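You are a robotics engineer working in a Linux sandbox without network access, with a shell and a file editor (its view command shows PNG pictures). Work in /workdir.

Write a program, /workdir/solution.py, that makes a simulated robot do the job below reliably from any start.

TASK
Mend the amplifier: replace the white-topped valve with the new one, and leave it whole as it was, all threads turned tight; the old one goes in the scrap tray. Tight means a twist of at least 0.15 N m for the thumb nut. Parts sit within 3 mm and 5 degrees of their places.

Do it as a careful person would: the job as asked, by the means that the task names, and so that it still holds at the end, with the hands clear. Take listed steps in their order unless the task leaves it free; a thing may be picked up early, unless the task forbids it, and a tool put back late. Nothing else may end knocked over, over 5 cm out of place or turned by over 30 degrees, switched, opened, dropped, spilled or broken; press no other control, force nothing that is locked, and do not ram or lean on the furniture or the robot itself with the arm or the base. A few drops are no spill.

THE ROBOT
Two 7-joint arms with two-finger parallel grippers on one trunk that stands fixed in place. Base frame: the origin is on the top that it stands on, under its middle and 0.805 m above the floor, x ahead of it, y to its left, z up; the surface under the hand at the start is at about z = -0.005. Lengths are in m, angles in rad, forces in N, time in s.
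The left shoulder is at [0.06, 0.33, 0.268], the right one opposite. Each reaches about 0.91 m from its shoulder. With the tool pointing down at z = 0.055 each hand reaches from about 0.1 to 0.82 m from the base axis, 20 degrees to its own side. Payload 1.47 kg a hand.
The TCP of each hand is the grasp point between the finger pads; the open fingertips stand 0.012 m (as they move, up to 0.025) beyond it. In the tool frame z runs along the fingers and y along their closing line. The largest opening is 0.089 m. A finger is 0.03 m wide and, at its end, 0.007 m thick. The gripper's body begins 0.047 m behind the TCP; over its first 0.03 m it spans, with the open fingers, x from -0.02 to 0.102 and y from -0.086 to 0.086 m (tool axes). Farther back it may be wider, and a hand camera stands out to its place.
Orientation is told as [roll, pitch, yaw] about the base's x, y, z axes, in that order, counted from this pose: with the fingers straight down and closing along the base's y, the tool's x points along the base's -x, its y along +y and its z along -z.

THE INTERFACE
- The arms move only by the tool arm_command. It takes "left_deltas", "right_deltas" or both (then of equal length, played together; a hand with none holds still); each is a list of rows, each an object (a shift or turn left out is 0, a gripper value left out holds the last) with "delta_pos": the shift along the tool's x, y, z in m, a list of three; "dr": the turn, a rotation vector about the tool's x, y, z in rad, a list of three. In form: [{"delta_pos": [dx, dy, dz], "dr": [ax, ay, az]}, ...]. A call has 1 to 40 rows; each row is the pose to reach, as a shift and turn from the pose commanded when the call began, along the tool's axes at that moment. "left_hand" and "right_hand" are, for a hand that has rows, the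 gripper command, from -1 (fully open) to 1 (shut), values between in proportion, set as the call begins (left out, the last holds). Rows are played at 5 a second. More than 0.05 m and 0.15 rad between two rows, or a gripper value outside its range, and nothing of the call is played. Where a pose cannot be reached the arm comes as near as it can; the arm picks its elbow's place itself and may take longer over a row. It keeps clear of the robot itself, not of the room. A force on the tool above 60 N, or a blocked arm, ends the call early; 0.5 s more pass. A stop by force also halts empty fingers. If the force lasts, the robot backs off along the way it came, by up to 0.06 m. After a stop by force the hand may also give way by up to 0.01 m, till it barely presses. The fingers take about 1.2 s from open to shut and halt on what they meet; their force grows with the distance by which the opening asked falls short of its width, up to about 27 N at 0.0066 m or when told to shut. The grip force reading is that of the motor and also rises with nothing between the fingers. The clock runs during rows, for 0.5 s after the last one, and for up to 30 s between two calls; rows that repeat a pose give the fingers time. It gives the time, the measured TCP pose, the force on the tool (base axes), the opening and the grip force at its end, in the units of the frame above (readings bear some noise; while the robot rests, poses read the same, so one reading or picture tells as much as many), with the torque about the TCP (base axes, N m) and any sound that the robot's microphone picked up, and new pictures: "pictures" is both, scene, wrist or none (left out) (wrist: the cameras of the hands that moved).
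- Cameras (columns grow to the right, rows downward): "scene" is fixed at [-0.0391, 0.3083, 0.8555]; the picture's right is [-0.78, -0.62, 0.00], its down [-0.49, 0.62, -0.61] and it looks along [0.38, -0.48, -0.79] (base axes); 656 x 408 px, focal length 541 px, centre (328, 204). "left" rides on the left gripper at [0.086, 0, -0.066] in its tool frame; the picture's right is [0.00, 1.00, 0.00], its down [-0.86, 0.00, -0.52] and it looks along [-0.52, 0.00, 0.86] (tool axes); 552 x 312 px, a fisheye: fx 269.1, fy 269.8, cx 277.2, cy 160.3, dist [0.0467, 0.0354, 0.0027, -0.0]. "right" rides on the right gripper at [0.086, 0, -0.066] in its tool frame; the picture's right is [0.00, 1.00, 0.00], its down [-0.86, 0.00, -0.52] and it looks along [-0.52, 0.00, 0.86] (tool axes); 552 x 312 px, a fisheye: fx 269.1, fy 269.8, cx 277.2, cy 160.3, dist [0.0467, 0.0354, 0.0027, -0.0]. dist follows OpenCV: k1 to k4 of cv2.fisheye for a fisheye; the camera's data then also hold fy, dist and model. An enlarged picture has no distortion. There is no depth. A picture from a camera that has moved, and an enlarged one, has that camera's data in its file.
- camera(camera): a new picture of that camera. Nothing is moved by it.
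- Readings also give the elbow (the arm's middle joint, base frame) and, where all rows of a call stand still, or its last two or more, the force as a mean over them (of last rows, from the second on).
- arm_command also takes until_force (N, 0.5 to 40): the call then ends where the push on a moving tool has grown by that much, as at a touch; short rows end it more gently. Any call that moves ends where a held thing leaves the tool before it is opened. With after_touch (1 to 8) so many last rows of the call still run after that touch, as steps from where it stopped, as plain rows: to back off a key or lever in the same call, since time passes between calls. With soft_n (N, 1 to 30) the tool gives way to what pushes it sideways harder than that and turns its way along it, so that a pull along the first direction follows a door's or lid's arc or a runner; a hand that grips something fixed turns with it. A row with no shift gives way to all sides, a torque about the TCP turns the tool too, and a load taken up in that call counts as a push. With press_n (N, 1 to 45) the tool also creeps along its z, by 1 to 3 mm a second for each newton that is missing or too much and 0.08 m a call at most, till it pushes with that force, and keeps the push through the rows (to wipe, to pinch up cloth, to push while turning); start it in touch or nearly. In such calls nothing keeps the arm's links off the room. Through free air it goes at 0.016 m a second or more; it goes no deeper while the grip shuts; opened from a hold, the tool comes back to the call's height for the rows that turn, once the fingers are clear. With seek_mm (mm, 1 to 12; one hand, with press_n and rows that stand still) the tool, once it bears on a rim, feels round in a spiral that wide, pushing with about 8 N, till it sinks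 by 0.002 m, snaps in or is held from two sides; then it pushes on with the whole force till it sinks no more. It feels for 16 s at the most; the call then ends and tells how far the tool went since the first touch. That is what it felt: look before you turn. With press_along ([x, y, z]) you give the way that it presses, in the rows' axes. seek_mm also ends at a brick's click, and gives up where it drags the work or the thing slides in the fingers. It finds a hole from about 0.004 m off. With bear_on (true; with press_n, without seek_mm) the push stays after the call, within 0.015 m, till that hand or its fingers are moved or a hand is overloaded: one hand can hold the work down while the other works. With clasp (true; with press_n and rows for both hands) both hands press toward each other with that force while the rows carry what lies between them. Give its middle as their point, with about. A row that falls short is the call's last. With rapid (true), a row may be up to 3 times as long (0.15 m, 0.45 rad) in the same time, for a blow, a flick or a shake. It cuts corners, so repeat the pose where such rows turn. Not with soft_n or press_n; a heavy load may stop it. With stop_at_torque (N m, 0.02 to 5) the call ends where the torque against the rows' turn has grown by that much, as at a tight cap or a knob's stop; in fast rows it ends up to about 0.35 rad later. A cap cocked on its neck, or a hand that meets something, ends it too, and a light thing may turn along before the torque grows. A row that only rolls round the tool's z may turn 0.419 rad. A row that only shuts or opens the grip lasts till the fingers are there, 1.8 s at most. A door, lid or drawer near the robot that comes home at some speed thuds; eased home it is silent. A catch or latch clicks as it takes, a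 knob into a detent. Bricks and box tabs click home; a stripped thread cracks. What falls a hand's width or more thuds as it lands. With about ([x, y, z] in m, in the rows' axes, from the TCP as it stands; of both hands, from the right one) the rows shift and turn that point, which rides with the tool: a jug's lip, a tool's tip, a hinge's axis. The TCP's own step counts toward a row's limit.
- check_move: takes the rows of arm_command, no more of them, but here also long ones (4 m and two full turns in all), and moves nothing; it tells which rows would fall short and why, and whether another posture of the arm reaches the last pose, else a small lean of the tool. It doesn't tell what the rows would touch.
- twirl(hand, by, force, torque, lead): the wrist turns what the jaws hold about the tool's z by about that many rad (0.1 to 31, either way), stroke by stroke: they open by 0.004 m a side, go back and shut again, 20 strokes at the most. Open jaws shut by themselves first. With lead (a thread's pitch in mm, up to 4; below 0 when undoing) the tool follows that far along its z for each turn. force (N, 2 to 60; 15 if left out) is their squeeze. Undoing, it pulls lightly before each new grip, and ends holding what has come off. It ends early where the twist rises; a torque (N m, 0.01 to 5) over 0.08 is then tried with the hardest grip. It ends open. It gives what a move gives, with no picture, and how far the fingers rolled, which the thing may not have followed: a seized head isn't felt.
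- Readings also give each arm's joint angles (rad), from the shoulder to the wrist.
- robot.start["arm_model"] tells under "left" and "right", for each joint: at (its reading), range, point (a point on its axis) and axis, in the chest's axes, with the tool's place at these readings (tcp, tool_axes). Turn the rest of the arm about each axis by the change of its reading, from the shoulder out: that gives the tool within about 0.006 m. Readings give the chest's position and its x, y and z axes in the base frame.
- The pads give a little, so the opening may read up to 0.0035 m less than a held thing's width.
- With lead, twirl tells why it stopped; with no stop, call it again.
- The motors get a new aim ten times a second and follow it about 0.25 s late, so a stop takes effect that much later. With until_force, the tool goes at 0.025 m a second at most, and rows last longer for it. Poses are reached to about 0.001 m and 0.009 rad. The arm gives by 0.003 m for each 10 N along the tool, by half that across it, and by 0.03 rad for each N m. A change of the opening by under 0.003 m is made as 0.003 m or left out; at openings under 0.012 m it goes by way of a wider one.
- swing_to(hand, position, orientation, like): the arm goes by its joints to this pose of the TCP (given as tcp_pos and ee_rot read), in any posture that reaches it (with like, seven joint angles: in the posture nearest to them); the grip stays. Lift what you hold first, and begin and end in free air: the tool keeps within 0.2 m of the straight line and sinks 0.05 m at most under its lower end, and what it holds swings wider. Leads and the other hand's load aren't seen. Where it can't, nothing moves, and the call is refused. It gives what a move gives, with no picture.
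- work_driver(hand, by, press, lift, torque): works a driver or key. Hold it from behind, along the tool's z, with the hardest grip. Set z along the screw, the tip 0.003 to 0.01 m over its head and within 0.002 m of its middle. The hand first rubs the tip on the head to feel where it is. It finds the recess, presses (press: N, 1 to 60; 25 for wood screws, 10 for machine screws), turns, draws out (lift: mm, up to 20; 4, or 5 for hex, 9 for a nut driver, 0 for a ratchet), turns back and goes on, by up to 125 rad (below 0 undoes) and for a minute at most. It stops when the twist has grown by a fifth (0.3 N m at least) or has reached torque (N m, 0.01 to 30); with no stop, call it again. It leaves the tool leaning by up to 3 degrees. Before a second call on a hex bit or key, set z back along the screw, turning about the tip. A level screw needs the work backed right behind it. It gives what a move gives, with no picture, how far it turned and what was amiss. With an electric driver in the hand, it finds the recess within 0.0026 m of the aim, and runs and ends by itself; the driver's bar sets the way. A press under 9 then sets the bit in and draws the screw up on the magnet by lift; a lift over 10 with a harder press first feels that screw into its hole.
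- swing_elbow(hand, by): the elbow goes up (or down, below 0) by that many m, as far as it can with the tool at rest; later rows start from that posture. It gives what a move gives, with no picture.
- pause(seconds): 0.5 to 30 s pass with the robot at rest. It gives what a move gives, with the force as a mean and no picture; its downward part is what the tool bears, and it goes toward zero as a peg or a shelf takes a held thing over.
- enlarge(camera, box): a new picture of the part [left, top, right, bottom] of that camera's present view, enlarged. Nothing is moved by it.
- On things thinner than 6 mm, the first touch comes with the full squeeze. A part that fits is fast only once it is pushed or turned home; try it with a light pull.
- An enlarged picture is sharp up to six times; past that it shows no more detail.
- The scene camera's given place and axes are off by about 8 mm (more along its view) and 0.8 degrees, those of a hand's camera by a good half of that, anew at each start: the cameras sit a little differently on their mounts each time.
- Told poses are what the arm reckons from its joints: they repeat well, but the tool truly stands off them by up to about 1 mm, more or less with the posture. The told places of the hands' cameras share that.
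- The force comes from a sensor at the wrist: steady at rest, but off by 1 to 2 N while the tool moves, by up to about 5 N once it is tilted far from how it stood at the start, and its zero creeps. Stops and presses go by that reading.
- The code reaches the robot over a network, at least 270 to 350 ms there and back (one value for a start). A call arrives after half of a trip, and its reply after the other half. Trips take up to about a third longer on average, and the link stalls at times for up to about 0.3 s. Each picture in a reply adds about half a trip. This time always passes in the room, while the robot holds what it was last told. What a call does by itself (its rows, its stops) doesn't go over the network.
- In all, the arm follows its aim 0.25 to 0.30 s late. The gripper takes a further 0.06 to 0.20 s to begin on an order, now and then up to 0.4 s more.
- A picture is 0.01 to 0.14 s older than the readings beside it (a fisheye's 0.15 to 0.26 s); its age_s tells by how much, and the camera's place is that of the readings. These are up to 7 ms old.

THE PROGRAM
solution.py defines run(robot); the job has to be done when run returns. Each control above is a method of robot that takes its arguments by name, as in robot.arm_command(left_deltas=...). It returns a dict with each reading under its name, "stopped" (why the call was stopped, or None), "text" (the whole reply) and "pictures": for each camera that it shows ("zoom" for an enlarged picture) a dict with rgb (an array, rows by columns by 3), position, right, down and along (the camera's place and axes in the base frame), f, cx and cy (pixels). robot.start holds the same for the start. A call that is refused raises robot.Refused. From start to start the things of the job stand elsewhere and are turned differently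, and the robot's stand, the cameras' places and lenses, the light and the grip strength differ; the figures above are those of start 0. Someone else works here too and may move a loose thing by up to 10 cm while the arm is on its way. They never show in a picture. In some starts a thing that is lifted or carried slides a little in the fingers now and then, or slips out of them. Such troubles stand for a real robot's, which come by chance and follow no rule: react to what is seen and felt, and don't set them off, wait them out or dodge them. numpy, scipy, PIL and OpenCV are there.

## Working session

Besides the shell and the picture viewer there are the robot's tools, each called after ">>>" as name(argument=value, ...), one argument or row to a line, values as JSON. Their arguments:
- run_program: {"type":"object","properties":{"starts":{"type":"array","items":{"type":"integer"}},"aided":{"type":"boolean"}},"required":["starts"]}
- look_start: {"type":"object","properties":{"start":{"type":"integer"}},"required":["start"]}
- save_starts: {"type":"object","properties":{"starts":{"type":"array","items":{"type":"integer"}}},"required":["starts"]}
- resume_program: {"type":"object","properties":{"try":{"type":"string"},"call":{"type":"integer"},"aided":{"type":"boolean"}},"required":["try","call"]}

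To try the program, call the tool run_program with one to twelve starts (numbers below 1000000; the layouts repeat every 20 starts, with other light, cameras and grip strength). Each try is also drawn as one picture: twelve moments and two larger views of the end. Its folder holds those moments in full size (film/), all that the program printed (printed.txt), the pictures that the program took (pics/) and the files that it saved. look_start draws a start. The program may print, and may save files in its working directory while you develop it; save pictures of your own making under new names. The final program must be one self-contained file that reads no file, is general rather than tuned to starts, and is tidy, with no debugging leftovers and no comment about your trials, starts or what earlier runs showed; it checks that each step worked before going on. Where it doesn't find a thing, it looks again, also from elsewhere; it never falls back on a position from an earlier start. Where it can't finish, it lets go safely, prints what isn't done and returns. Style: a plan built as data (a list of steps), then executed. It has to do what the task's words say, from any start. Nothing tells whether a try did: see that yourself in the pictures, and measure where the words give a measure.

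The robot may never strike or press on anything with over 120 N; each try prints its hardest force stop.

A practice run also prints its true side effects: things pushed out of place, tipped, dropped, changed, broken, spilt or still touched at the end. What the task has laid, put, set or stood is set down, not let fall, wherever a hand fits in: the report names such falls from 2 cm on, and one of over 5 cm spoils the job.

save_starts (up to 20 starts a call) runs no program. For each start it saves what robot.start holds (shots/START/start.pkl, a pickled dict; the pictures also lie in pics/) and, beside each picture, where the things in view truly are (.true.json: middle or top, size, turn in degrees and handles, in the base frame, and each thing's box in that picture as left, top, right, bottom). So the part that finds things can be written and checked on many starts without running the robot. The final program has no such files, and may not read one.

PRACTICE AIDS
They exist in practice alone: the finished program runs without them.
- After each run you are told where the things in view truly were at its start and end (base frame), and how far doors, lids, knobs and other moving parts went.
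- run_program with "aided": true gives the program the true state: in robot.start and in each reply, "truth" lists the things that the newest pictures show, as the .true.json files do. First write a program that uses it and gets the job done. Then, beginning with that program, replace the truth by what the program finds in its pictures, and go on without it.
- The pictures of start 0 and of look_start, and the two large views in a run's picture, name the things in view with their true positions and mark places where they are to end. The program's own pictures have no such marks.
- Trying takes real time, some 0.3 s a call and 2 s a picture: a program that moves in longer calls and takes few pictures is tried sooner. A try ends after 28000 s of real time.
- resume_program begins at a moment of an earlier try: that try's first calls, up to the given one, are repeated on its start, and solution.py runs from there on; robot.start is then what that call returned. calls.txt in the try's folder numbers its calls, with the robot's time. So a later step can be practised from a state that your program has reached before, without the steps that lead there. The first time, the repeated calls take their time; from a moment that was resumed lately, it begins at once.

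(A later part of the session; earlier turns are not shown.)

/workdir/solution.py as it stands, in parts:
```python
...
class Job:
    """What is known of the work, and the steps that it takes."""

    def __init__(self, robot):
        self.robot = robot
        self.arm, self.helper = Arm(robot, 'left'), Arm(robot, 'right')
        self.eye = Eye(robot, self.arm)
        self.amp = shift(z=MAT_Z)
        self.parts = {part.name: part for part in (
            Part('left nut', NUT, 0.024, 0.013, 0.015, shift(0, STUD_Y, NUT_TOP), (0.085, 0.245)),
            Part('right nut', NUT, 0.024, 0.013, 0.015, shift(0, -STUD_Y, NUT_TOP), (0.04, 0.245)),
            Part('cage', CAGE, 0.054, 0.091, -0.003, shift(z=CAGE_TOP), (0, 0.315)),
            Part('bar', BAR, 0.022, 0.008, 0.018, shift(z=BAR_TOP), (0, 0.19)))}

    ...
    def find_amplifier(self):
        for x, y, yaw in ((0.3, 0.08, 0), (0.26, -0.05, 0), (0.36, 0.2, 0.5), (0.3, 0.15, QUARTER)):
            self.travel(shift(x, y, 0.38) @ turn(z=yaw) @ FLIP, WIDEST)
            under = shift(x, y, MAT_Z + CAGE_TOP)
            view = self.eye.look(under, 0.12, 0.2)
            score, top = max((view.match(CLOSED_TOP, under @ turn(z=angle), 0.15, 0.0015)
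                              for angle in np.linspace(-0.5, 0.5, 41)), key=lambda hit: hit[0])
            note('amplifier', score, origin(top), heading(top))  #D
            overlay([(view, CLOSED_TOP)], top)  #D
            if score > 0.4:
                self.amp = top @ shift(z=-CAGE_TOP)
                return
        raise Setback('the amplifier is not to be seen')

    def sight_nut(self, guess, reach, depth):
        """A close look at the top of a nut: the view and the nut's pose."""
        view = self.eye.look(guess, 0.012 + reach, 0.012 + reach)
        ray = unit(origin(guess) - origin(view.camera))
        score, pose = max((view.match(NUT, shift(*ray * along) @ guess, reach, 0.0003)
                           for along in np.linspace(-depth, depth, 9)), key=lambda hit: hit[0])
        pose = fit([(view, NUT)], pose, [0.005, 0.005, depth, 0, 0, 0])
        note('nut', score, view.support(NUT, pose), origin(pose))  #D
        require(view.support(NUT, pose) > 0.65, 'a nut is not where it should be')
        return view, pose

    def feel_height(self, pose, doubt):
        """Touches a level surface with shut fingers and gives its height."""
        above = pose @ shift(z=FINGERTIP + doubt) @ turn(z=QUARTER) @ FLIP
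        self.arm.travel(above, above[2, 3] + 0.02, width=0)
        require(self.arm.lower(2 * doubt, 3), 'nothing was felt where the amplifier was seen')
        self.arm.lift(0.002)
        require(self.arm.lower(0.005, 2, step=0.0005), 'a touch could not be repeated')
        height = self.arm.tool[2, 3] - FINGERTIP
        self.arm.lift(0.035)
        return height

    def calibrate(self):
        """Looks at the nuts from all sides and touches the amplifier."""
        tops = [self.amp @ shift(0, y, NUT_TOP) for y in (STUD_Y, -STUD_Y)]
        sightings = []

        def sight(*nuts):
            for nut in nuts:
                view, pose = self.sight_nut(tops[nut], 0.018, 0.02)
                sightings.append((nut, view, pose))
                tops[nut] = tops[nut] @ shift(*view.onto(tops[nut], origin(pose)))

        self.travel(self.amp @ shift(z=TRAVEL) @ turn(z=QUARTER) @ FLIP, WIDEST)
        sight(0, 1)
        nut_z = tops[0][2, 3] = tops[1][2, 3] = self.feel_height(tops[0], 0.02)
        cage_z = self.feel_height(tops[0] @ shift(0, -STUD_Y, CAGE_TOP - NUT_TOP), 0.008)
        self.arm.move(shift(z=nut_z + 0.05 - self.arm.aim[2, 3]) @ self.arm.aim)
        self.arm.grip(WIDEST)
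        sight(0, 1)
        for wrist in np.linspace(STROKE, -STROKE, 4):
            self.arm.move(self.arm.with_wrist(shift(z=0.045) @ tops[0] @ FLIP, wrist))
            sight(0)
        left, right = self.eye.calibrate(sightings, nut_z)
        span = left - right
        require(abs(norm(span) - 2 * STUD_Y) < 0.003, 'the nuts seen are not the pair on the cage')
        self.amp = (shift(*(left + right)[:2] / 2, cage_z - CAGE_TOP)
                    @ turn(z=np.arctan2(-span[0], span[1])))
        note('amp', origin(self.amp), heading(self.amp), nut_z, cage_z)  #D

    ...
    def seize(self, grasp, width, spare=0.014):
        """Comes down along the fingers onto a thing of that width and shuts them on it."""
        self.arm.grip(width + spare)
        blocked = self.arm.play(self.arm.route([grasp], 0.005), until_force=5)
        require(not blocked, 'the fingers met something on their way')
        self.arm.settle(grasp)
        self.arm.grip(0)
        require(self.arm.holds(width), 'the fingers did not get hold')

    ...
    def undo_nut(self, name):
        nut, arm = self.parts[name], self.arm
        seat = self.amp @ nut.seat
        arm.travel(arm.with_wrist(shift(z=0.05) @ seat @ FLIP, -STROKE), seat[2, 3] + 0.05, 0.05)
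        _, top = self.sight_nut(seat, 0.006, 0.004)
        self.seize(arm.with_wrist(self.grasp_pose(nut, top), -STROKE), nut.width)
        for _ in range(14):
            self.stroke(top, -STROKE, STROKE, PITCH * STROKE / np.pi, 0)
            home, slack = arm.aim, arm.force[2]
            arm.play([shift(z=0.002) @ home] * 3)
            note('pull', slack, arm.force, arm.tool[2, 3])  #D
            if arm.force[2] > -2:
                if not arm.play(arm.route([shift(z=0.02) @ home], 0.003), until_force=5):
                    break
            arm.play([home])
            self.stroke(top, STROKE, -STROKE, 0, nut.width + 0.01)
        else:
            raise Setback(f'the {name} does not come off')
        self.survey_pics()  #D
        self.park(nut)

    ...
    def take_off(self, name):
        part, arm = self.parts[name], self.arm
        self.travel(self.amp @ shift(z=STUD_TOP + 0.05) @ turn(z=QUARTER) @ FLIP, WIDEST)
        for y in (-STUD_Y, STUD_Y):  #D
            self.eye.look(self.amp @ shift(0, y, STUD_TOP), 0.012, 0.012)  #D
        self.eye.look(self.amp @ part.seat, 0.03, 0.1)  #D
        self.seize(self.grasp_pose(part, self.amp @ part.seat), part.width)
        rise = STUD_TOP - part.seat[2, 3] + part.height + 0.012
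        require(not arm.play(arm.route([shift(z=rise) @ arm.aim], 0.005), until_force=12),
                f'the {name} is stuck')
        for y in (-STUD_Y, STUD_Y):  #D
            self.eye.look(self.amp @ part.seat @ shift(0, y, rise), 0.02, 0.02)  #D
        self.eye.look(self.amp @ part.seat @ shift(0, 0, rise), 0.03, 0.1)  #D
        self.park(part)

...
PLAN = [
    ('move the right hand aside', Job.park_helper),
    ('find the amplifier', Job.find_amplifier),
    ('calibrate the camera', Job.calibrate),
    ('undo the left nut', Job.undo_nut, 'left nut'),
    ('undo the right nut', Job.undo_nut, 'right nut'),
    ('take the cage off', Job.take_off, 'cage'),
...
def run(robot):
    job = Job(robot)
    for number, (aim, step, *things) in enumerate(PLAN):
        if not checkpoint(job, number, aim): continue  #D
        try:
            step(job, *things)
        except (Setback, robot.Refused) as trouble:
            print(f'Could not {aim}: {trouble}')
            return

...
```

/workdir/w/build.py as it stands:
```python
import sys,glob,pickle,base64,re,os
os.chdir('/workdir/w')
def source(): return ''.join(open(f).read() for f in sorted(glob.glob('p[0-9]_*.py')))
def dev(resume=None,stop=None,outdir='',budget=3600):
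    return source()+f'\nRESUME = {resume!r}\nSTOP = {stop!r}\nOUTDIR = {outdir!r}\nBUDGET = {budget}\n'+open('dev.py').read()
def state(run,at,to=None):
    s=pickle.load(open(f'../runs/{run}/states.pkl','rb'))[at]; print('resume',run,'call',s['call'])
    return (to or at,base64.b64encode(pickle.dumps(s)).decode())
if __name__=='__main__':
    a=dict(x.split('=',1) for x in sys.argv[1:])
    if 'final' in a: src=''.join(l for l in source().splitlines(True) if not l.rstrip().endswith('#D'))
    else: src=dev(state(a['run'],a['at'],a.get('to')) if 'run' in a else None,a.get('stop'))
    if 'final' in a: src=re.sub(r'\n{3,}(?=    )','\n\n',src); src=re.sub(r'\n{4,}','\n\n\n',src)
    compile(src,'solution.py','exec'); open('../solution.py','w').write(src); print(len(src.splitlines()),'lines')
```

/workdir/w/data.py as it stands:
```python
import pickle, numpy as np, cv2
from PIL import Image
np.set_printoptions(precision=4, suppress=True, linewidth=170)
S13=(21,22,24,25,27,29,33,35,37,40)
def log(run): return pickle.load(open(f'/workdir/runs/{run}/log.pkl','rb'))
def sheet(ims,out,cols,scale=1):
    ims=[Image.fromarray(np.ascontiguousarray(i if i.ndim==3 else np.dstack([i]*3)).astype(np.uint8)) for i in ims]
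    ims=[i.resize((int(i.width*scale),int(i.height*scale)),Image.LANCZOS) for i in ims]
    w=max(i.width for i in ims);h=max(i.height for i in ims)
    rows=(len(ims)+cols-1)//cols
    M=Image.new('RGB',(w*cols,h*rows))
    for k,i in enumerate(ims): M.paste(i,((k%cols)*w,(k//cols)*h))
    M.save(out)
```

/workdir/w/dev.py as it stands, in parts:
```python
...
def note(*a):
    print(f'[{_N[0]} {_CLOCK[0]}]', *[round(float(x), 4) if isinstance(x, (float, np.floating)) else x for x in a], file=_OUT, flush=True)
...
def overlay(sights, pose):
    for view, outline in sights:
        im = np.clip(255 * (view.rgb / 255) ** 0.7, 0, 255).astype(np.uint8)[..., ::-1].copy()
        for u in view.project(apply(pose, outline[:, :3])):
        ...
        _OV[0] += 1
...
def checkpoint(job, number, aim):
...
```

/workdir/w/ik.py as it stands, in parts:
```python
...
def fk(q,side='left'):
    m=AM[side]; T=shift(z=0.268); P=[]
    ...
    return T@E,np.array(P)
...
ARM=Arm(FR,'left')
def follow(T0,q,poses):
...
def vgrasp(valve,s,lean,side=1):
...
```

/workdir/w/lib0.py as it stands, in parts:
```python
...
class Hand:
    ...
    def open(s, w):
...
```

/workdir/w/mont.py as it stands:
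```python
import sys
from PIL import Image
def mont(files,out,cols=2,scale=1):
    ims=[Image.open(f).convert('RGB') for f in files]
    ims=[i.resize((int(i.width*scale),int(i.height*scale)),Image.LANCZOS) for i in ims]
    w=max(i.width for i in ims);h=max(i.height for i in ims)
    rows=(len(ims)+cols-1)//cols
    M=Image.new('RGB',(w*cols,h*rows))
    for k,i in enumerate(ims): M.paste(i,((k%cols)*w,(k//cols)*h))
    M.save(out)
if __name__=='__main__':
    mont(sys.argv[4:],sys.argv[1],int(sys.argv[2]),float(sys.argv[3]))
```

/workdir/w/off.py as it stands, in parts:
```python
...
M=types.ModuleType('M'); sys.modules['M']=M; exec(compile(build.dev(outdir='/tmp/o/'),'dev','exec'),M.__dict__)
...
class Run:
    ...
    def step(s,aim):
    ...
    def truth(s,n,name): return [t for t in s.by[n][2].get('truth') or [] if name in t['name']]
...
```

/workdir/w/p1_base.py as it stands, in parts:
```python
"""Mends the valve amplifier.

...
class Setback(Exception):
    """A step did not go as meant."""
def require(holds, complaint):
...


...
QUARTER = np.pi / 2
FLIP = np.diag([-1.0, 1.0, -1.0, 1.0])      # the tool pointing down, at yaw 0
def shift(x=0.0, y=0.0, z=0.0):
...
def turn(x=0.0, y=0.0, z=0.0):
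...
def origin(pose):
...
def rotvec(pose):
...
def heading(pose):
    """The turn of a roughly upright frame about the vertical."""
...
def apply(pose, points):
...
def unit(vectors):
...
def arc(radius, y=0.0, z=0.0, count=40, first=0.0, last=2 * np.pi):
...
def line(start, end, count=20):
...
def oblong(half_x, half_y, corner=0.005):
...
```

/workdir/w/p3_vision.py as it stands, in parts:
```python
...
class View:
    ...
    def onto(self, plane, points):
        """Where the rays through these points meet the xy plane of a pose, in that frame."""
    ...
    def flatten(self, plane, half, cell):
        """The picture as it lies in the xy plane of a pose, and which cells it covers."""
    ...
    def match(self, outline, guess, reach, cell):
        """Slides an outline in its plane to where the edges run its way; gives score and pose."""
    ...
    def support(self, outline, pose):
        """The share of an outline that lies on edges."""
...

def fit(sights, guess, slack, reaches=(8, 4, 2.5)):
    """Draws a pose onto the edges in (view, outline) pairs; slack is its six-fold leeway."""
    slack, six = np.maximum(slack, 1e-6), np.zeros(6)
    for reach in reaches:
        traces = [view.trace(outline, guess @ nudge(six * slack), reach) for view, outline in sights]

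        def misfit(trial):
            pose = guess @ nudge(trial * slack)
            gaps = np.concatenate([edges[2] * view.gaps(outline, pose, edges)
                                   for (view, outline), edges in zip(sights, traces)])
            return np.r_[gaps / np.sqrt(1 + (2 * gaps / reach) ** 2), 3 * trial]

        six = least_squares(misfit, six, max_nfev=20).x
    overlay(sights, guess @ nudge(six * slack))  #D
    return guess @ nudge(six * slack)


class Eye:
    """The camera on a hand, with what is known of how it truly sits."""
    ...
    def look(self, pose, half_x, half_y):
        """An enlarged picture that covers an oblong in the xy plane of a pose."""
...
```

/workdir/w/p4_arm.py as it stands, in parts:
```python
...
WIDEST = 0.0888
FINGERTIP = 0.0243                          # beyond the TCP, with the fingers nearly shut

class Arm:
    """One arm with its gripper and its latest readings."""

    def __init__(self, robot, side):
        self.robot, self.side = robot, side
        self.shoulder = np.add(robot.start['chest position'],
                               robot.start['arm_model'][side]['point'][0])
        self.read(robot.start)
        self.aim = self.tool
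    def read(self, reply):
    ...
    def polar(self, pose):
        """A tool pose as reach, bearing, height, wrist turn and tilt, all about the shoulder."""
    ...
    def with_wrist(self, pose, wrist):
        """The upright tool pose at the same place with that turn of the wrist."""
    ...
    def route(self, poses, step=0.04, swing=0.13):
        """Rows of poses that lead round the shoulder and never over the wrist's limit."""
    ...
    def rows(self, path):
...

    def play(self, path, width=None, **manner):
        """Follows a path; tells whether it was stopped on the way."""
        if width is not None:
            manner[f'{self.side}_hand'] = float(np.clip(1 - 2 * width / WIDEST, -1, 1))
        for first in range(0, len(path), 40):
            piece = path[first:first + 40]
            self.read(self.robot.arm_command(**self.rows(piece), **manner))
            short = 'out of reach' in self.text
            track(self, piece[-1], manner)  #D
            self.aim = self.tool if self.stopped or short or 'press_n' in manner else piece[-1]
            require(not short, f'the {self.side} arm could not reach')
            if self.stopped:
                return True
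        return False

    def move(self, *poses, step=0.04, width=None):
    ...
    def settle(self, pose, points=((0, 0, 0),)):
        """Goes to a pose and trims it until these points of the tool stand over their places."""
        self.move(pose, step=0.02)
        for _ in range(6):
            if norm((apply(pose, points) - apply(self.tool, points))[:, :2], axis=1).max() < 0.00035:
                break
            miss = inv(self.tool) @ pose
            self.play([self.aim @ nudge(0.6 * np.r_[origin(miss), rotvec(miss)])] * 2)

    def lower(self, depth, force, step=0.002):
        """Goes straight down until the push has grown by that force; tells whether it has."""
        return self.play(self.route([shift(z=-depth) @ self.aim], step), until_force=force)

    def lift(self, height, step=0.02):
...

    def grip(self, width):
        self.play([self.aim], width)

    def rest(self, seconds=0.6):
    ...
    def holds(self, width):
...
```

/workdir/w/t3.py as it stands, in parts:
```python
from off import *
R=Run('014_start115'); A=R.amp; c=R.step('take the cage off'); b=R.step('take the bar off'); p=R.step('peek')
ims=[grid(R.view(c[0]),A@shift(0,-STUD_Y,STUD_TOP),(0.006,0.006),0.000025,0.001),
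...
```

```bash
cd /workdir/w && cat > t4.py <<'E'
from ik import *
q0=np.array([0.9,-0.4,-0.1,2.3,0,1.2,-0.7])
for c in ((0.324,0.173,-2),(0.294,0.05,4),(0.341,0.005,-2)):
    A=shift(c[0],c[1],0.002)@turn(z=np.radians(c[2])); T0=A@shift(z=0.27)@turn(z=QUARTER)@FLIP
    S=A@shift(0,0.29,0.0105)
    while ARM.polar(S@FLIP)[0]<0.255: S=S@shift(x=0.005)
    for th in (70,90,110):
        G=vgrasp(S@turn(z=np.radians(th)-QUARTER),0.046,np.radians(62))
        q,e=follow(T0,q0,[shift(z=0.1)@vgrasp(S,0.03,0),shift(z=0.1)@G,G]); print(c,'relay',th,q.round(2),round(e*1000,1),'J6',fk(q)[1][5].round(3),'elbow',fk(q)[1][3].round(2))
T0=shift(0.3,0.05,0.27)@turn(z=QUARTER)@FLIP
for t in ((0.2,-0.14),(0.22,-0.06),(0.316,-0.281),(0.368,-0.198),(0.364,-0.058)):
    for th in (120,150,180,210,240):
        V=shift(*t,0.02)@turn(z=np.radians(th)-QUARTER)@shift(y=-0.035); G=vgrasp(V,0.046,np.radians(45))
        q,e=follow(T0,q0,[shift(z=0.2)@G,G]); print(t,th,q.round(2),round(e*1000,1),'J6',fk(q)[1][5].round(3),'flange',fk(q)[1][6].round(2))
E
python3 t4.py; python3 mont.py a.png 3 0.9 ../shots/{4,7,12,15,17,10}/pics/000_scene.png
```

```text
(0.324, 0.173, -2) relay 70 [ 1.44 -1.23 -2.06  1.8  -0.38  1.65 -2.24] 0.0 J6 [0.37  0.709 0.185] elbow [0.07 0.62 0.34]
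(0.324, 0.173, -2) relay 90 [ 1.15 -1.22 -2.03  2.03 -0.33  1.42 -2.11] 0.0 J6 [0.278 0.71  0.178] elbow [-0.01  0.61  0.35]
(0.324, 0.173, -2) relay 110 [ 0.86 -1.18 -2.01  2.28 -0.29  1.14 -2.03] 0.0 J6 [0.193 0.678 0.173] elbow [-0.09  0.57  0.36]
(0.294, 0.05, 4) relay 70 [ 1.3  -1.13 -2.03  2.28 -0.31  1.27 -2.13] 0.0 J6 [0.324 0.596 0.179] elbow [0.03 0.61 0.37]
(0.294, 0.05, 4) relay 90 [ 0.96 -1.15 -2.01  2.51 -0.35  1.05 -2.01] 0.0 J6 [0.233 0.586 0.172] elbow [-0.06  0.58  0.37]
(0.294, 0.05, 4) relay 110 [ 0.64 -1.12 -2.04  2.76 -0.39  0.79 -1.94] 0.0 J6 [0.152 0.543 0.168] elbow [-0.13  0.53  0.37]
(0.341, 0.005, -2) relay 70 [ 1.61 -1.01 -2.11  2.23 -0.12  1.2  -2.22] 0.0 J6 [0.386 0.542 0.184] elbow [0.11 0.59 0.4 ]
(0.341, 0.005, -2) relay 90 [ 1.27 -1.03 -2.04  2.49 -0.14  0.93 -2.11] 0.0 J6 [0.295 0.543 0.178] elbow [0.03 0.6  0.4 ]
(0.341, 0.005, -2) relay 110 [ 0.96 -1.03 -2.03  2.76 -0.14  0.63 -2.05] 0.0 J6 [0.211 0.509 0.175] elbow [-0.05  0.57  0.4 ]
(0.2, -0.14) 120 [-0.85 -0.73  2.2   2.67 -0.19 -0.72  0.84] 0.0 J6 [0.138 0.08  0.177] flange [ 0.14 -0.04  0.14]
(0.2, -0.14) 150 [-0.46 -0.86  1.96  2.53 -0.37 -0.1   1.64] 0.0 J6 [0.08  0.017 0.216] flange [ 0.1  -0.08  0.14]
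(0.2, -0.14) 180 [ 1.11  0.53  0.52  2.12 -1.27  1.13  2.52] 0.0 J6 [ 0.058 -0.096  0.256] flange [ 0.08 -0.14  0.14]
(0.2, -0.14) 210 [ 1.32  0.69  0.32  1.76 -0.86  1.37  2.61] 0.0 J6 [ 0.06  -0.176  0.259] flange [ 0.1  -0.2   0.14]
(0.2, -0.14) 240 [ 1.42  0.88  0.1   1.37 -0.47  1.61  2.73] 0.0 J6 [ 0.105 -0.243  0.262] flange [ 0.14 -0.24  0.14]
(0.22, -0.06) 120 [ 0.98  0.48  0.37  2.87  0.36 -1.01 -0.13] 0.0 J6 [0.092 0.142 0.16 ] flange [0.16 0.04 0.14]
(0.22, -0.06) 150 [-0.35 -0.84  1.93  2.81 -0.07 -0.29  1.38] 0.0 J6 [0.088 0.102 0.203] flange [ 0.12 -0.    0.14]
(0.22, -0.06) 180 [-0.43 -0.69  1.98  2.51 -0.43  0.4   2.03] 0.0 J6 [0.058 0.008 0.237] flange [ 0.1  -0.06  0.14]
(0.22, -0.06) 210 [ 1.07  0.52  0.5   2.09 -0.95  1.29  2.71] 0.0 J6 [ 0.086 -0.101  0.262] flange [ 0.12 -0.12  0.14]
(0.22, -0.06) 240 [ 1.22  0.65  0.25  1.79 -0.58  1.46  2.82] 0.0 J6 [ 0.132 -0.164  0.264] flange [ 0.16 -0.16  0.14]
(0.316, -0.281) 120 [ 1.55  0.76 -0.43  2.06 -0.2  -0.42  0.52] 0.0 J6 [ 0.232 -0.061  0.166] flange [ 0.26 -0.18  0.14]
(0.316, -0.281) 150 [ 1.3   0.69 -0.04  1.79 -1.5   0.48  2.09] 0.0 J6 [ 0.211 -0.144  0.239] flange [ 0.21 -0.22  0.14]
(0.316, -0.281) 180 [ 1.39  0.85  0.01  1.5  -1.04  0.96  2.09] 0.0 J6 [ 0.157 -0.215  0.24 ] flange [ 0.2  -0.28  0.14]
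(0.316, -0.281) 210 [ 1.67  1.32 -0.64  0.76 -0.11  1.42  1.94] 4.4 J6 [ 0.137 -0.303  0.232] flange [ 0.21 -0.34  0.14]
(0.316, -0.281) 240 [ 1.49  1.44 -0.57  0.4  -0.    1.72  2.28] 61.7 J6 [ 0.174 -0.309  0.256] flange [ 0.24 -0.33  0.16]
(0.368, -0.198) 120 [ 1.01  0.63  0.03  2.27  0.02 -0.55 -0.03] 0.0 J6 [0.246 0.008 0.159] flange [ 0.31 -0.1   0.14]
(0.368, -0.198) 150 [ 0.99  0.55  0.12  2.01 -1.85  0.46  2.26] 0.0 J6 [ 0.266 -0.072  0.247] flange [ 0.27 -0.14  0.14]
(0.368, -0.198) 180 [ 1.18  0.66  0.09  1.82 -1.25  0.84  2.22] 0.0 J6 [ 0.215 -0.137  0.245] flange [ 0.25 -0.2   0.14]
(0.368, -0.198) 210 [ 1.31  0.89  0.    1.38 -0.81  1.25  2.26] 0.0 J6 [ 0.207 -0.223  0.247] flange [ 0.27 -0.26  0.14]
(0.368, -0.198) 240 [ 1.4   1.46 -0.62  0.4   0.    1.82  2.2 ] 18.2 J6 [ 0.235 -0.294  0.245] flange [ 0.31 -0.29  0.15]
(0.364, -0.058) 120 [ 1.02  0.51 -0.27  2.65 -0.38 -0.83  0.17] 0.0 J6 [0.256 0.155 0.16 ] flange [0.31 0.04 0.14]
(0.364, -0.058) 150 [ 0.19  0.38  0.76  2.45 -2.24  0.6   2.43] 0.1 J6 [0.263 0.057 0.253] flange [0.26 0.   0.14]
(0.364, -0.058) 180 [ 0.71  0.39  0.44  2.32 -1.57  0.84  2.46] 0.0 J6 [ 0.22  -0.01   0.254] flange [ 0.25 -0.06  0.14]
(0.364, -0.058) 210 [ 1.    0.54  0.24  2.02 -1.06  1.11  2.5 ] 0.0 J6 [ 0.218 -0.09   0.256] flange [ 0.26 -0.12  0.14]
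(0.364, -0.058) 240 [ 1.15  0.73  0.05  1.65 -0.63  1.37  2.57] 0.0 J6 [ 0.258 -0.159  0.258] flange [ 0.31 -0.16  0.14]
```

View /workdir/w/a.png

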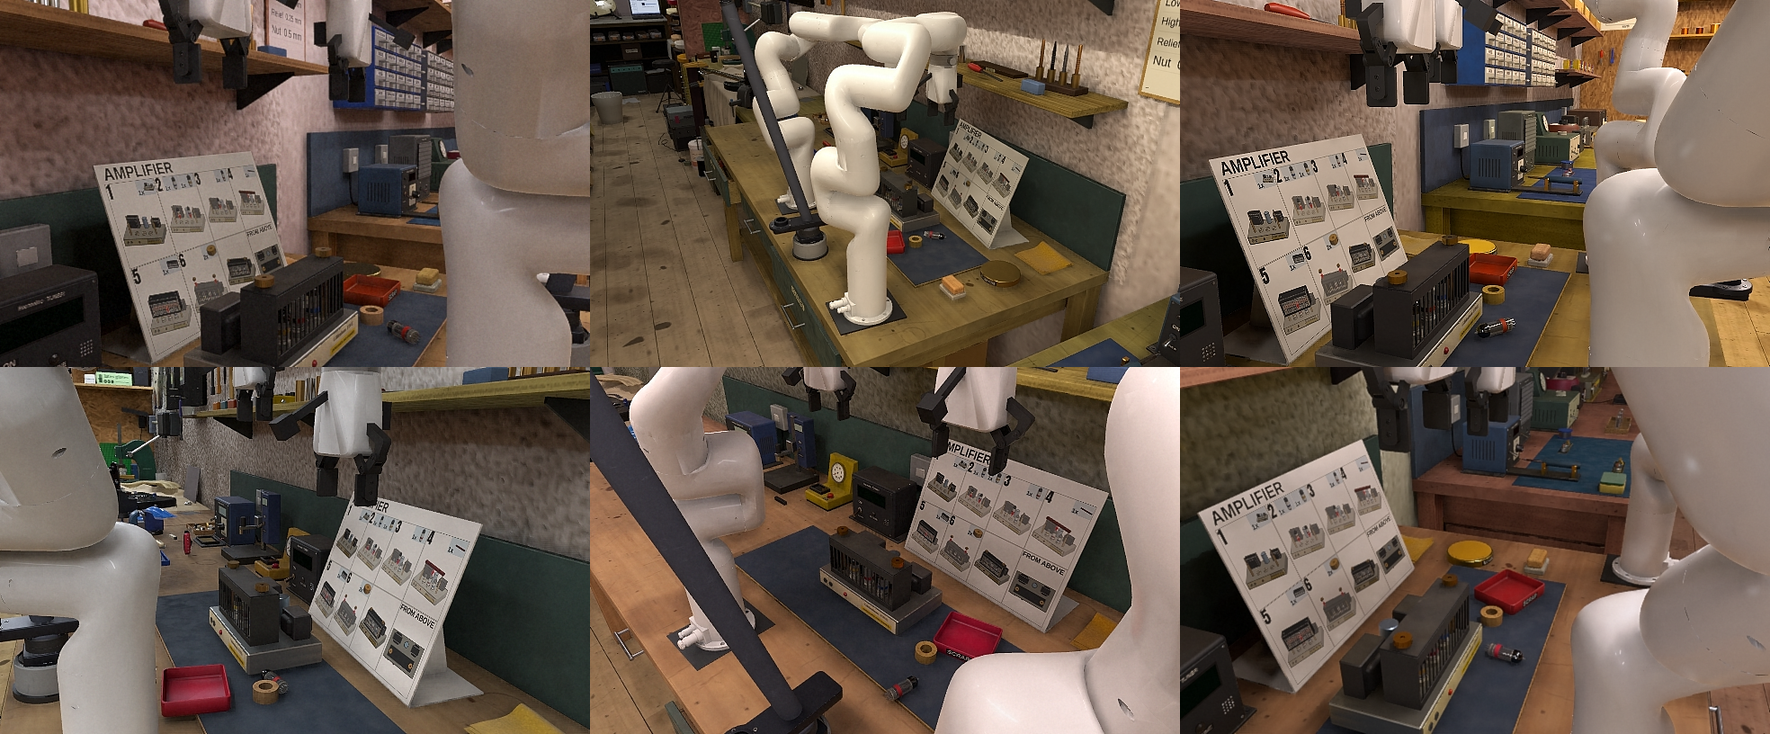

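```bash
cd /workdir/w && python3 - <<'E'
s=open('p1_base.py').read()
s=s.rstrip('\n')+'''


def lathe(profile, marks, lens, spacing):
    """The outline of a thing that is round about z, as a lens at that place sees it.

    The profile lists (z, radius) upwards; at the heights in marks an edge runs round it.
    """
    facing, spans, pieces = np.arctan2(lens[1], lens[0]), [], []
    for (z0, r0), (z1, r1) in zip(profile, profile[1:]):
        grazing = (r0 + (r1 - r0) / (z1 - z0) * (lens[2] - z0)) / (norm(lens[:2]) + 1e-9)
        spans.append(np.arccos(np.clip(grazing, -1, 1)))
        for angle in (facing - spans[-1], facing + spans[-1]) if abs(grazing) < 1 else ():
            ends = [(r * np.cos(angle), r * np.sin(angle), z) for z, r in ((z0, r0), (z1, r1))]
            pieces.append(line(*ends, int(np.hypot(z1 - z0, r1 - r0) * np.sin(spans[-1]) / spacing)))
    for (z, radius), below, above in zip(profile[1:], spans, spans[1:]):
        first, last = 0 if z in marks else min(below, above), max(below, above)
        pieces += [arc(radius, 0, z, int(radius * (last - first) / spacing),
                       facing + side * first, facing + side * last) for side in (-1, 1)]
    return np.vstack(pieces)


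'''
open('p1_base.py','w').write(s)
E
cat > p2_parts.py <<'E'
# ----------------------------------------------------------------------- the parts' measures

STUD_Y = 0.082                              # the studs stand this far to either side
SOCKETS_Y = (-0.044, 0.0, 0.044)
CHASSIS_TOP, SOCKET_TOP, BAR_TOP, CAGE_TOP, STUD_TOP, NUT_TOP = (
    0.043, 0.051, 0.119, 0.134, 0.145, 0.147)
MAT_Z = 0.004                               # until it has been found by touch
TRAY_FLOOR, TRAY_RIM = 0.004, 0.025
PITCH = 0.001

NUT = np.vstack([arc(0.012, count=60), arc(0.0032)])
CAGE = np.vstack([oblong(0.027, 0.097), arc(0.0039, STUD_Y), arc(0.0039, -STUD_Y)])
BAR = np.vstack([oblong(0.011, 0.09), arc(0.0035, STUD_Y), arc(0.0035, -STUD_Y)])
TRAY = oblong(0.055, 0.05, 0.012)
CLOSED_TOP = np.vstack([oblong(0.027, 0.097)]
                       + [arc(0.012, y, NUT_TOP - CAGE_TOP) for y in (-STUD_Y, STUD_Y)])

# A valve's frame is at the foot of its glass, with y towards its top.
VALVE_RADIUS, PIN_LENGTH, BAND, DOME, TIP = 0.0105, 0.007, (0.0122, 0.0192), 0.043, 0.064
VALVE_PROFILE = [(0.0012, 0.0105), (BAND[0], 0.0106), (BAND[1], 0.0106), (DOME, 0.0105),
                 (0.052, 0.0105), (0.057, 0.0063), (0.059, 0.0018), (TIP, 0.0012)]
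STUD_PROFILE = [(-0.008, 0.003), (-0.001, 0.003), (0.0, 0.002), (1e-6, 0.0)]

# What the hand has to keep off, as (x, y, half x, half y, top, rounding) in the amplifier's frame:
# chassis, transformers, studs and valves, and the wooden stand on the mat.
FIXTURES = [(0.028, 0, 0.072, 0.125, CHASSIS_TOP, 0), (0.066, 0, 0.026, 0.103, 0.105, 0),
            (0, 0, 0, STUD_Y, STUD_TOP, 0.005), (0, 0, 0, 0.044, 0.115, VALVE_RADIUS),
            (-0.04, -0.2, 0, 0, 0.02, 0.02)]


def stud_outline(view, pose):
    return lathe(STUD_PROFILE, [0.0], origin(inv(pose) @ view.camera), 0.0003)


def valve_outline(view, pose):
    lying = turn(x=-QUARTER)
    outline = lathe(VALVE_PROFILE, [*BAND, DOME], origin(inv(pose @ lying) @ view.camera), 0.001)
    return np.c_[apply(lying, outline[:, :3]), apply(lying, outline[:, 3:])]


@dataclass
class Part:
    """A part that comes off and goes back on. Its frame is in the middle of its top."""
    name: str
    outline: np.ndarray
    width: float                            # between the fingers
    height: float
    grip: float                             # of the TCP over its top
    seat: np.ndarray                        # where it belongs, in the amplifier's frame
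    parking: np.ndarray                     # where it waits, likewise
    lying: np.ndarray = None                # where it was last seen, while it is off


def list_parts():
    lengthwise = turn(z=QUARTER)
    return {part.name: part for part in (
        Part('left nut', NUT, 0.024, 0.013, 0.015, shift(0, STUD_Y, NUT_TOP),
             shift(0.09, 0.285, 0.013)),
        Part('right nut', NUT, 0.024, 0.013, 0.015, shift(0, -STUD_Y, NUT_TOP),
             shift(0.09, 0.24, 0.013)),
        Part('cage', CAGE, 0.054, 0.091, -0.003, shift(z=CAGE_TOP),
             shift(0, 0.18, 0.091) @ lengthwise),
        Part('bar', BAR, 0.022, 0.008, 0.018, shift(z=BAR_TOP),
             shift(0, 0.18, 0.099) @ lengthwise))}


E
python3 - <<'E'
s=open('p3_vision.py').read()
s=s.replace('''def fit(sights, guess, slack''','''    def best_match(self, outline, guesses, reach, cell):
        return max((self.match(outline, guess, reach, cell) for guess in guesses),
                   key=lambda hit: hit[0])

    def red_patches(self, plane, half, cell=0.001, but=None):
        """The red patches in the xy plane of a pose, largest first, as (area, pose)."""
        half = (np.array(half) / cell).astype(int)
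        flat, covered = self.flatten(plane, half, cell)
        red, green, blue = flat.transpose(2, 0, 1)
        mask = (covered & (red > 30) & (green < 0.46 * red) & (blue < 0.6 * red)).astype(np.uint8)
        if but is not None:
            corners = self.onto(plane, but)[:, :2] / cell + half
            cv2.fillConvexPoly(mask, cv2.convexHull(corners.astype(np.int32)), 0)
        mask = cv2.morphologyEx(mask, cv2.MORPH_OPEN, np.ones((3, 3), np.uint8))
        patches = []
        for contour in cv2.findContours(mask, cv2.RETR_EXTERNAL, cv2.CHAIN_APPROX_SIMPLE)[0]:
            middle, _, angle = cv2.minAreaRect(contour)
            patches.append((cv2.contourArea(contour) * cell ** 2,
                            plane @ shift(*(middle - half) * cell) @ turn(z=np.radians(angle))))
        return sorted(patches, key=lambda patch: -patch[0])


def fit(sights, guess, slack''').replace("< 1.5))\n\n\n    def best_match","< 1.5))\n\n    def best_match")
open('p3_vision.py','w').write(s)
s=open('p4_arm.py').read()
s=s.replace('''class Arm:''','''def hand_balls(width):
    """The hand with that opening, as rows of x, y, z in the tool's frame and a radius."""
    balls = [(0.05, 0, -0.09, 0.025)] + [(0, 0, z, 0.045) for z in np.linspace(-0.11, -0.27, 6)]
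    for side in (-1, 1):
        balls += [(x, side * (width / 2 + radius), z, radius)
                  for x in np.linspace(-0.0115, 0.0115, 5)
                  for z, radius in ((0.021, 0.0035), (0.016, 0.004), (0.01, 0.005), (0.002, 0.006),
                                    (-0.01, 0.007))]
        balls += [(0, side * (width / 2 + 0.022), -0.036, 0.017),
                  (0, side * (width / 4 + 0.036), -0.062, 0.019),
                  (0.086, side * 0.012, -0.067, 0.021)]
    return np.array(balls)


def clearance(tool, width, blocks):
    """How far the hand keeps off (frame, block) pairs; a block is laid out as in FIXTURES."""
    balls, least = hand_balls(width), np.inf
    for frame, (x, y, half_x, half_y, top, rounding) in blocks:
        local = apply(inv(frame) @ tool, balls[:, :3]) - [x, y, top]
        aside = norm(np.maximum(np.abs(local[:, :2]) - [half_x, half_y], 0), axis=1) - rounding
        apart = np.hypot(np.maximum(aside, 0), np.maximum(local[:, 2], 0))
        least = min(least, (apart - balls[:, 3]).min())
    return least


class Arm:''')
s=s.replace('''    def play(self''','''    def can_reach(self, *poses):
        reply = self.robot.check_move(**self.rows(self.route(poses, 0.1, 0.35)))
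        note('check', reply['text'][:400])  #D
        return 'short' not in reply['text']

    def play(self''')
s=s.replace('''        for _ in range(6):
            if norm((apply(pose, points) - apply(self.tool, points))[:, :2], axis=1).max() < 0.00035:
''','''        for enough in np.linspace(0.0003, 0.0006, 7):
            if norm((apply(pose, points) - apply(self.tool, points))[:, :2], axis=1).max() < enough:
''')
s=s.replace('''    def lower(self, depth, force, step=0.002):
        """Goes straight down until the push has grown by that force; tells whether it has."""
        return self.play(self.route([shift(z=-depth) @ self.aim], step), until_force=force)
''','''    def feel(self, pose, force, step=0.002):
        """Goes towards a pose until the push has grown by that force; tells whether it has."""
        return self.play(self.route([pose], step), until_force=force)

    def lower(self, depth, force, step=0.002):
        return self.feel(shift(z=-depth) @ self.aim, force, step)
''')
s=s.replace('''    def grip(self, width):''','''    def roll(self, angle, rise, width=None, step=0.41, **manner):
        """Sets the fingers, then turns the upright tool anticlockwise while it rises."""
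        shares = np.linspace(0, 1, int(np.ceil(abs(angle) / step)) + 1)[1:]
        path = [shift(z=rise * share) @ self.aim @ turn(z=-angle * share) for share in shares]
        return self.play([self.aim] * (0 if width is None else 4) + path, width, **manner)

    def grip(self, width):''')
open('p4_arm.py','w').write(s)
E
cat > p5_job.py <<'E'
# ----------------------------------------------------------------------------------- the job

TRAVEL = 0.27                               # the height at which anything held clears the studs
ACROSS = turn(z=QUARTER) @ FLIP             # fingers across a part's length, camera over its hole
STROKE = 2.25                               # the wrist turns a nut between -STROKE and STROKE
TIGHT = 0.24                                # N m, with a margin over the 0.15 asked
LEAN = np.radians(62)                       # of the hand that takes a lying valve to plug it in
VALVE_GRIP = 0.046                          # along the valve
VALVE_OPENING = 0.031


def valve_grasp(valve, along=VALVE_GRIP, lean=LEAN, side=1):
    """The tool on a valve, leaning to its top; side 1 has the camera towards the pins.

    The fingers end a millimetre short of the valve's far side, so that they clear what it lies on.
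    """
    rise = FINGERTIP * np.cos(lean) + 0.015 * abs(np.sin(lean)) - VALVE_RADIUS + 0.001
    return valve @ shift(0, along, rise) @ turn(x=-lean) @ turn(z=side * QUARTER) @ FLIP


def spiral(step, rounds):
    """Sideways shifts to try one after another, from the middle outwards."""
    return [shift(), shift()] + [
        shift(ring * step * np.cos(angle), ring * step * np.sin(angle))
        for ring in range(1, rounds + 1) for angle in np.arange(4 * ring) * QUARTER / ring]


class Job:
    """What is known of the work, and the steps that it takes."""

    def __init__(self, robot):
        self.arm, self.helper = Arm(robot, 'left'), Arm(robot, 'right')
        self.eye = Eye(robot, self.arm)
        self.parts = list_parts()
        self.amp = shift(z=MAT_Z)
        self.socket_y = self.tray = self.new_valve = None

    def travel(self, pose, width=None):
        near = norm(origin(pose)[:2] - origin(self.arm.aim)[:2]) < 0.01
        self.arm.travel(pose, self.amp[2, 3] + (0 if near else TRAVEL), width)

    def park_helper(self):
        self.helper.travel(shift(0.25, -0.56, 0.4) @ turn(z=-1.2) @ FLIP, 0.3)

    def within_reach(self, pose):
        """A pose on the mat, moved backwards if it is too near the arm's own foot."""
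        while self.arm.polar(pose @ FLIP)[0] < 0.255:
            pose = shift(*0.005 * self.amp[:3, 0]) @ pose
        return pose

    def look_down(self, spot, half):
        """A picture of the mat round a spot, from straight above it."""
        spot = shift(*origin(spot)[:2], self.amp[2, 3])
        over = self.arm.with_wrist(self.within_reach(spot @ shift(z=TRAVEL)) @ FLIP, -0.9)
        self.travel(self.within_reach(over @ shift(x=-0.05)))
        return self.eye.look(spot @ turn(z=heading(over @ FLIP)), 0.7 * half, half)

    def blocks(self):
        """All that stands on the mat, for clearance()."""
        blocks = [(self.amp, block) for block in FIXTURES]
        blocks += [(self.tray, (x, 0, 0.002, 0.048, 0, 0)) for x in (-0.053, 0.053)]
        blocks += [(self.tray, (0, y, 0.053, 0.002, 0, 0)) for y in (-0.048, 0.048)]
        return blocks + [(part.lying, (0, 0, *np.abs(part.outline[:, :2]).max(0), 0, 0))
                         for part in self.parts.values() if part.lying is not None]

    # ---- the amplifier

    def find_amplifier(self):
        for x, y, yaw in ((0.3, 0.08, 0), (0.26, -0.05, 0), (0.36, 0.2, 0.5), (0.3, 0.15, QUARTER)):
            self.travel(shift(x, y, 0.38) @ turn(z=yaw) @ FLIP, WIDEST)
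            under = shift(x, y, MAT_Z + CAGE_TOP)
            guesses = [under @ turn(z=angle) for angle in np.linspace(-0.5, 0.5, 41)]
            score, top = self.eye.look(under, 0.12, 0.2).best_match(CLOSED_TOP, guesses, 0.15, 0.0015)
            note('amplifier', score, origin(top), heading(top))  #D
            if score > 0.4:
                self.amp = top @ shift(z=-CAGE_TOP)
                return
        raise Setback('the amplifier is not to be seen')

    def sight_nut(self, guess, reach, depth):
        """A close look at the top of a nut: the view and the nut's pose."""
        view = self.eye.look(guess, 0.012 + reach, 0.012 + reach)
        ray = unit(origin(guess) - origin(view.camera))
        guesses = [shift(*ray * along) @ guess for along in np.linspace(-depth, depth, 9)]
        _, pose = view.best_match(NUT, guesses, reach, 0.0003)
        pose = fit([(view, NUT)], pose, [0.005, 0.005, depth, 0, 0, 0])
        note('nut', _, view.support(NUT, pose), origin(pose))  #D
        require(view.support(NUT, pose) > 0.65, 'a nut is not where it should be')
        return view, pose

    def feel_height(self, pose, doubt):
        """Touches a level surface with shut fingers and gives its height."""
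        above = pose @ shift(z=FINGERTIP + doubt) @ ACROSS
        self.arm.travel(above, above[2, 3] + 0.02, width=0)
        require(self.arm.lower(2 * doubt, 3), 'nothing was felt where the amplifier was seen')
        self.arm.lift(0.002)
        require(self.arm.lower(0.005, 2, step=0.0005), 'a touch could not be repeated')
        height = self.arm.tool[2, 3] - FINGERTIP
        self.arm.lift(0.04)
        return height

    def calibrate(self):
        """Looks at the nuts from all sides and touches the amplifier."""
        tops = [self.amp @ shift(0, y, NUT_TOP) for y in (STUD_Y, -STUD_Y)]
        sightings = []

        def sight(*nuts):
            for nut in nuts:
                view, pose = self.sight_nut(tops[nut], 0.025, 0.025)
                sightings.append((nut, view, pose))
                tops[nut] = tops[nut] @ shift(*view.onto(tops[nut], origin(pose)) / 2)

        self.travel(self.amp @ shift(z=TRAVEL) @ ACROSS, WIDEST)
        sight(0, 1)
        for wrist in np.linspace(-STROKE, STROKE, 4):
            self.arm.move(self.arm.with_wrist(shift(z=0.05) @ tops[0] @ FLIP, wrist))
            sight(0)
        self.arm.move(self.amp @ shift(z=NUT_TOP + 0.05) @ ACROSS)
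        sight(0, 1)
        self.place_amplifier(*self.eye.calibrate(sightings, tops[0][2, 3]), self.amp[2, 3])
        cage_z = self.feel_height(self.amp @ shift(z=CAGE_TOP), 0.02)
        nut_z = self.feel_height(self.amp @ shift(0, STUD_Y, cage_z - self.amp[2, 3] + 0.016), 0.008)
        self.place_amplifier(*self.eye.calibrate(sightings, nut_z), cage_z - CAGE_TOP)

    def place_amplifier(self, left, right, mat_z):
        span = (left - right)[:2]
        note('amp', (left + right) / 2, np.arctan2(-span[0], span[1]), mat_z, 'span', norm(span))  #D
        require(abs(norm(span) - 2 * STUD_Y) < 0.003, 'the studs are not seen as far apart as they are')
        self.amp = shift(*right[:2], mat_z) @ turn(z=np.arctan2(-span[0], span[1])) @ shift(y=STUD_Y)

    def survey(self):
        """Measures the amplifier's place anew from the tops of its studs."""
        self.travel(self.amp @ shift(z=STUD_TOP + 0.05) @ ACROSS, WIDEST)
        self.place_amplifier(*[origin(self.sight_stud(y)) for y in (STUD_Y, -STUD_Y)], self.amp[2, 3])

    def sight_stud(self, y):
        guess = self.amp @ shift(0, y, STUD_TOP)
        for reach in (0.008, 0.03):
            view = self.eye.look(guess, reach + 0.005, reach + 0.005)
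            _, pose = view.match(stud_outline(view, guess), guess, reach, 0.0002)
            outline = stud_outline(view, pose)
            pose = fit([(view, outline)], pose, [0.002, 0.002, 0, 0, 0, 0], (4, 2.5))
            note('stud', _, view.support(outline, pose), origin(inv(guess) @ pose) * 1000)  #D
            if view.support(outline, pose) > 0.55:
                return pose
        raise Setback('a stud is not to be seen')

    # ---- taking parts and setting them down

    def seize(self, grasp, width, opening=None):
        """Comes onto a thing of that width from close by and shuts the fingers on it."""
        self.arm.grip(opening or width + 0.014)
        require(not self.arm.feel(shift(z=0.002) @ grasp, 5, 0.005), 'the fingers met something')
        self.arm.settle(grasp)
        self.arm.grip(0)
        require(self.arm.holds(width), 'the fingers did not get hold')

    def set_down(self, grasp, width, opening=None):
        """Carries what is held to a tool pose, lowers it until it bears and lets go."""
        self.travel(shift(z=0.02) @ grasp)
        require(self.arm.holds(width), 'what was carried slipped out')
        require(self.arm.lower(0.035, 3), 'what was carried met nothing to stand on')
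        self.arm.grip(opening or width + 0.014)
        self.arm.lift(0.04)

    def see_part(self, part, guess):
        """The pose of a part that lies level and close to a guess, or None."""
        half = np.abs(part.outline[:, :2]).max(0)
        view = self.eye.look(guess, *half + 0.008)
        angles = [0] if part.outline is NUT else np.linspace(-0.1, 0.1, 21)
        _, pose = view.best_match(part.outline, [guess @ turn(z=angle) for angle in angles], 0.012, 0.0005)
        pose = fit([(view, part.outline)], pose, [0.005, 0.005, 0.002, 0, 0, np.ptp(angles)])
        note('see', part.name, _, view.support(part.outline, pose), origin(inv(guess) @ pose) * 1000, rotvec(inv(guess) @ pose) * 1000)  #D
        return pose if view.support(part.outline, pose) > 0.65 else None

    def pick_up(self, part):
        self.travel(part.lying @ shift(z=part.grip + 0.04) @ ACROSS, WIDEST)
        pose = self.see_part(part, part.lying)
        require(pose is not None, f'the {part.name} is not where it was left')
        part.lying = pose
        self.seize(pose @ shift(z=part.grip) @ ACROSS, part.width)
        self.arm.lift(0.02, step=0.005)

    def park(self, part):
        part.lying = self.within_reach(self.amp @ part.parking)
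        self.set_down(part.lying @ shift(z=part.grip) @ ACROSS, part.width)

    def see_held(self, part):
        """How a part sits in the fingers: its pose in the tool's frame."""
        guess = self.arm.tool @ inv(shift(z=part.grip) @ ACROSS)
        half = np.abs(part.outline[:, :2]).max(0)
        view = self.eye.look(guess, *half + 0.008)
        _, pose = view.best_match(part.outline, [guess @ shift(z=z) for z in (-0.001, 0, 0.001)], 0.008, 0.0004)
        slack = [0.005, 0.002, 0.003, 0.05, 0.005, 0 if part.outline is NUT else 0.02]
        sights = [(view, part.outline)]
        pose = fit(sights, pose, slack)
        if part.outline is not NUT:
            sights += [(self.eye.look(pose @ shift(y=y), 0.012, 0.012), part.outline)
                       for y in (-STUD_Y, STUD_Y)]
            pose = fit(sights, pose, slack)
        note('held', part.name, _, view.support(part.outline, pose), origin(inv(guess) @ pose) * 1000, rotvec(inv(guess) @ pose) * 1000)  #D
        require(view.support(part.outline, pose) > 0.5, f'the {part.name} has moved in the fingers')
        return inv(view.tool) @ pose

    def offer(self, held, entry, points, shifts, depth, force):
        """Lowers what is held through the pose where it enters, feeling round if it catches."""
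        for offset in shifts:
            goal = shift(*self.amp[:3, :3] @ origin(offset)) @ entry @ inv(held)
            self.arm.settle(shift(z=0.003) @ goal, apply(held, points))
            caught = self.arm.lower(0.003 + depth + 0.0003 * force, force, step=0.001)
            sunk = goal[2, 3] - self.arm.tool[2, 3]
            note('offer', origin(offset) * 1000, caught, 'sunk', sunk * 1000)  #D
            if sunk > 0.6 * depth:
                return
            self.arm.move(shift(z=0.003) @ goal)
        raise Setback('it does not go in')

    # ---- cage and bar

    def take_off(self, name):
        part = self.parts[name]
        self.survey()
        pose = self.see_part(part, self.amp @ part.seat)
        require(pose is not None, f'the {name} is not on its studs')
        self.seize(pose @ shift(z=part.grip) @ ACROSS, part.width)
        rise = STUD_TOP - part.seat[2, 3] + part.height + 0.01
        require(not self.arm.lower(-rise, 12, step=0.005), f'the {name} is stuck')
        self.park(part)

    def put_on(self, name):
        part, arm = self.parts[name], self.arm
        self.survey()
        self.pick_up(part)
        seat = self.amp @ part.seat
        clear = self.amp @ shift(z=STUD_TOP + part.height + 0.02)
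        self.travel(clear @ shift(z=part.grip) @ ACROSS)
        held = self.see_held(part)
        entry = self.amp @ shift(z=STUD_TOP + (0.008 if part.outline is BAR else 0.002))
        arm.move(clear @ inv(held))
        require(not arm.feel(shift(z=0.004) @ entry @ inv(held), 4, 0.005), f'the {name} caught')
        self.offer(held, entry, [(0, y, 0) for y in (-STUD_Y, STUD_Y)], spiral(0.001, 2), 0.006, 2.5)
        arm.lower((arm.tool @ held)[2, 3] - seat[2, 3] + 0.004, 5)
        note('short by', ((arm.tool @ held)[2, 3] - seat[2, 3]) * 1000)  #D
        arm.grip(part.width + 0.014)
        self.travel(self.amp @ shift(z=STUD_TOP + 0.05) @ ACROSS, WIDEST)
        pose = self.see_part(part, seat)
        require(pose is not None and norm(origin(pose) - origin(seat)) < 0.002, f'the {name} is not home')
        part.lying = None

    # ---- thumb nuts

    def grip_nut(self, nut, wrist):
        """Takes hold of a nut that is on its stud; gives the height of its top over its seat."""
        seat = self.amp @ nut.seat
        self.travel(self.arm.with_wrist(shift(z=0.05) @ seat @ FLIP, wrist), 0.05)
        _, top = self.sight_nut(shift(z=0.003) @ seat, 0.006, 0.005)
        self.seize(self.arm.with_wrist(top @ shift(z=nut.grip) @ FLIP, wrist), nut.width)
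        return top[2, 3] - seat[2, 3]

    def nut_is_free(self):
        """Pulls lightly at the nut in the fingers."""
        arm, home = self.arm, self.arm.aim
        height = arm.tool[2, 3]
        arm.play([shift(z=0.0025) @ home] * 2)
        note('pull', (arm.tool[2, 3] - height) * 1000, arm.force)  #D
        if arm.tool[2, 3] - height > 0.0015:
            return True
        arm.play([home])
        return False

    def undo_nut(self, name):
        nut, arm = self.parts[name], self.arm
        self.grip_nut(nut, -STROKE)
        for _ in range(12):
            arm.roll(2 * STROKE, PITCH * STROKE / np.pi, 0)
            if self.nut_is_free():
                require(not arm.lower(-0.018, 5, step=0.003), f'the {name} still hangs on its thread')
                return self.park(nut)
            arm.roll(-2 * STROKE, 0, nut.width + 0.01)
        raise Setback(f'the {name} does not come off')

    def start_nut(self, name):
        """Sets a nut on the tip of its stud."""
        nut, arm = self.parts[name], self.arm
        self.pick_up(nut)
        stud = self.amp @ shift(0, nut.seat[1, 3], STUD_TOP)
        self.travel(stud @ shift(z=nut.height + nut.grip + 0.025) @ ACROSS)
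        stud = self.sight_stud(nut.seat[1, 3])
        held = self.see_held(nut)
        self.offer(held, stud @ shift(z=nut.height), [(0, 0, -nut.height)], spiral(0.0012, 2), 0.005, 3)
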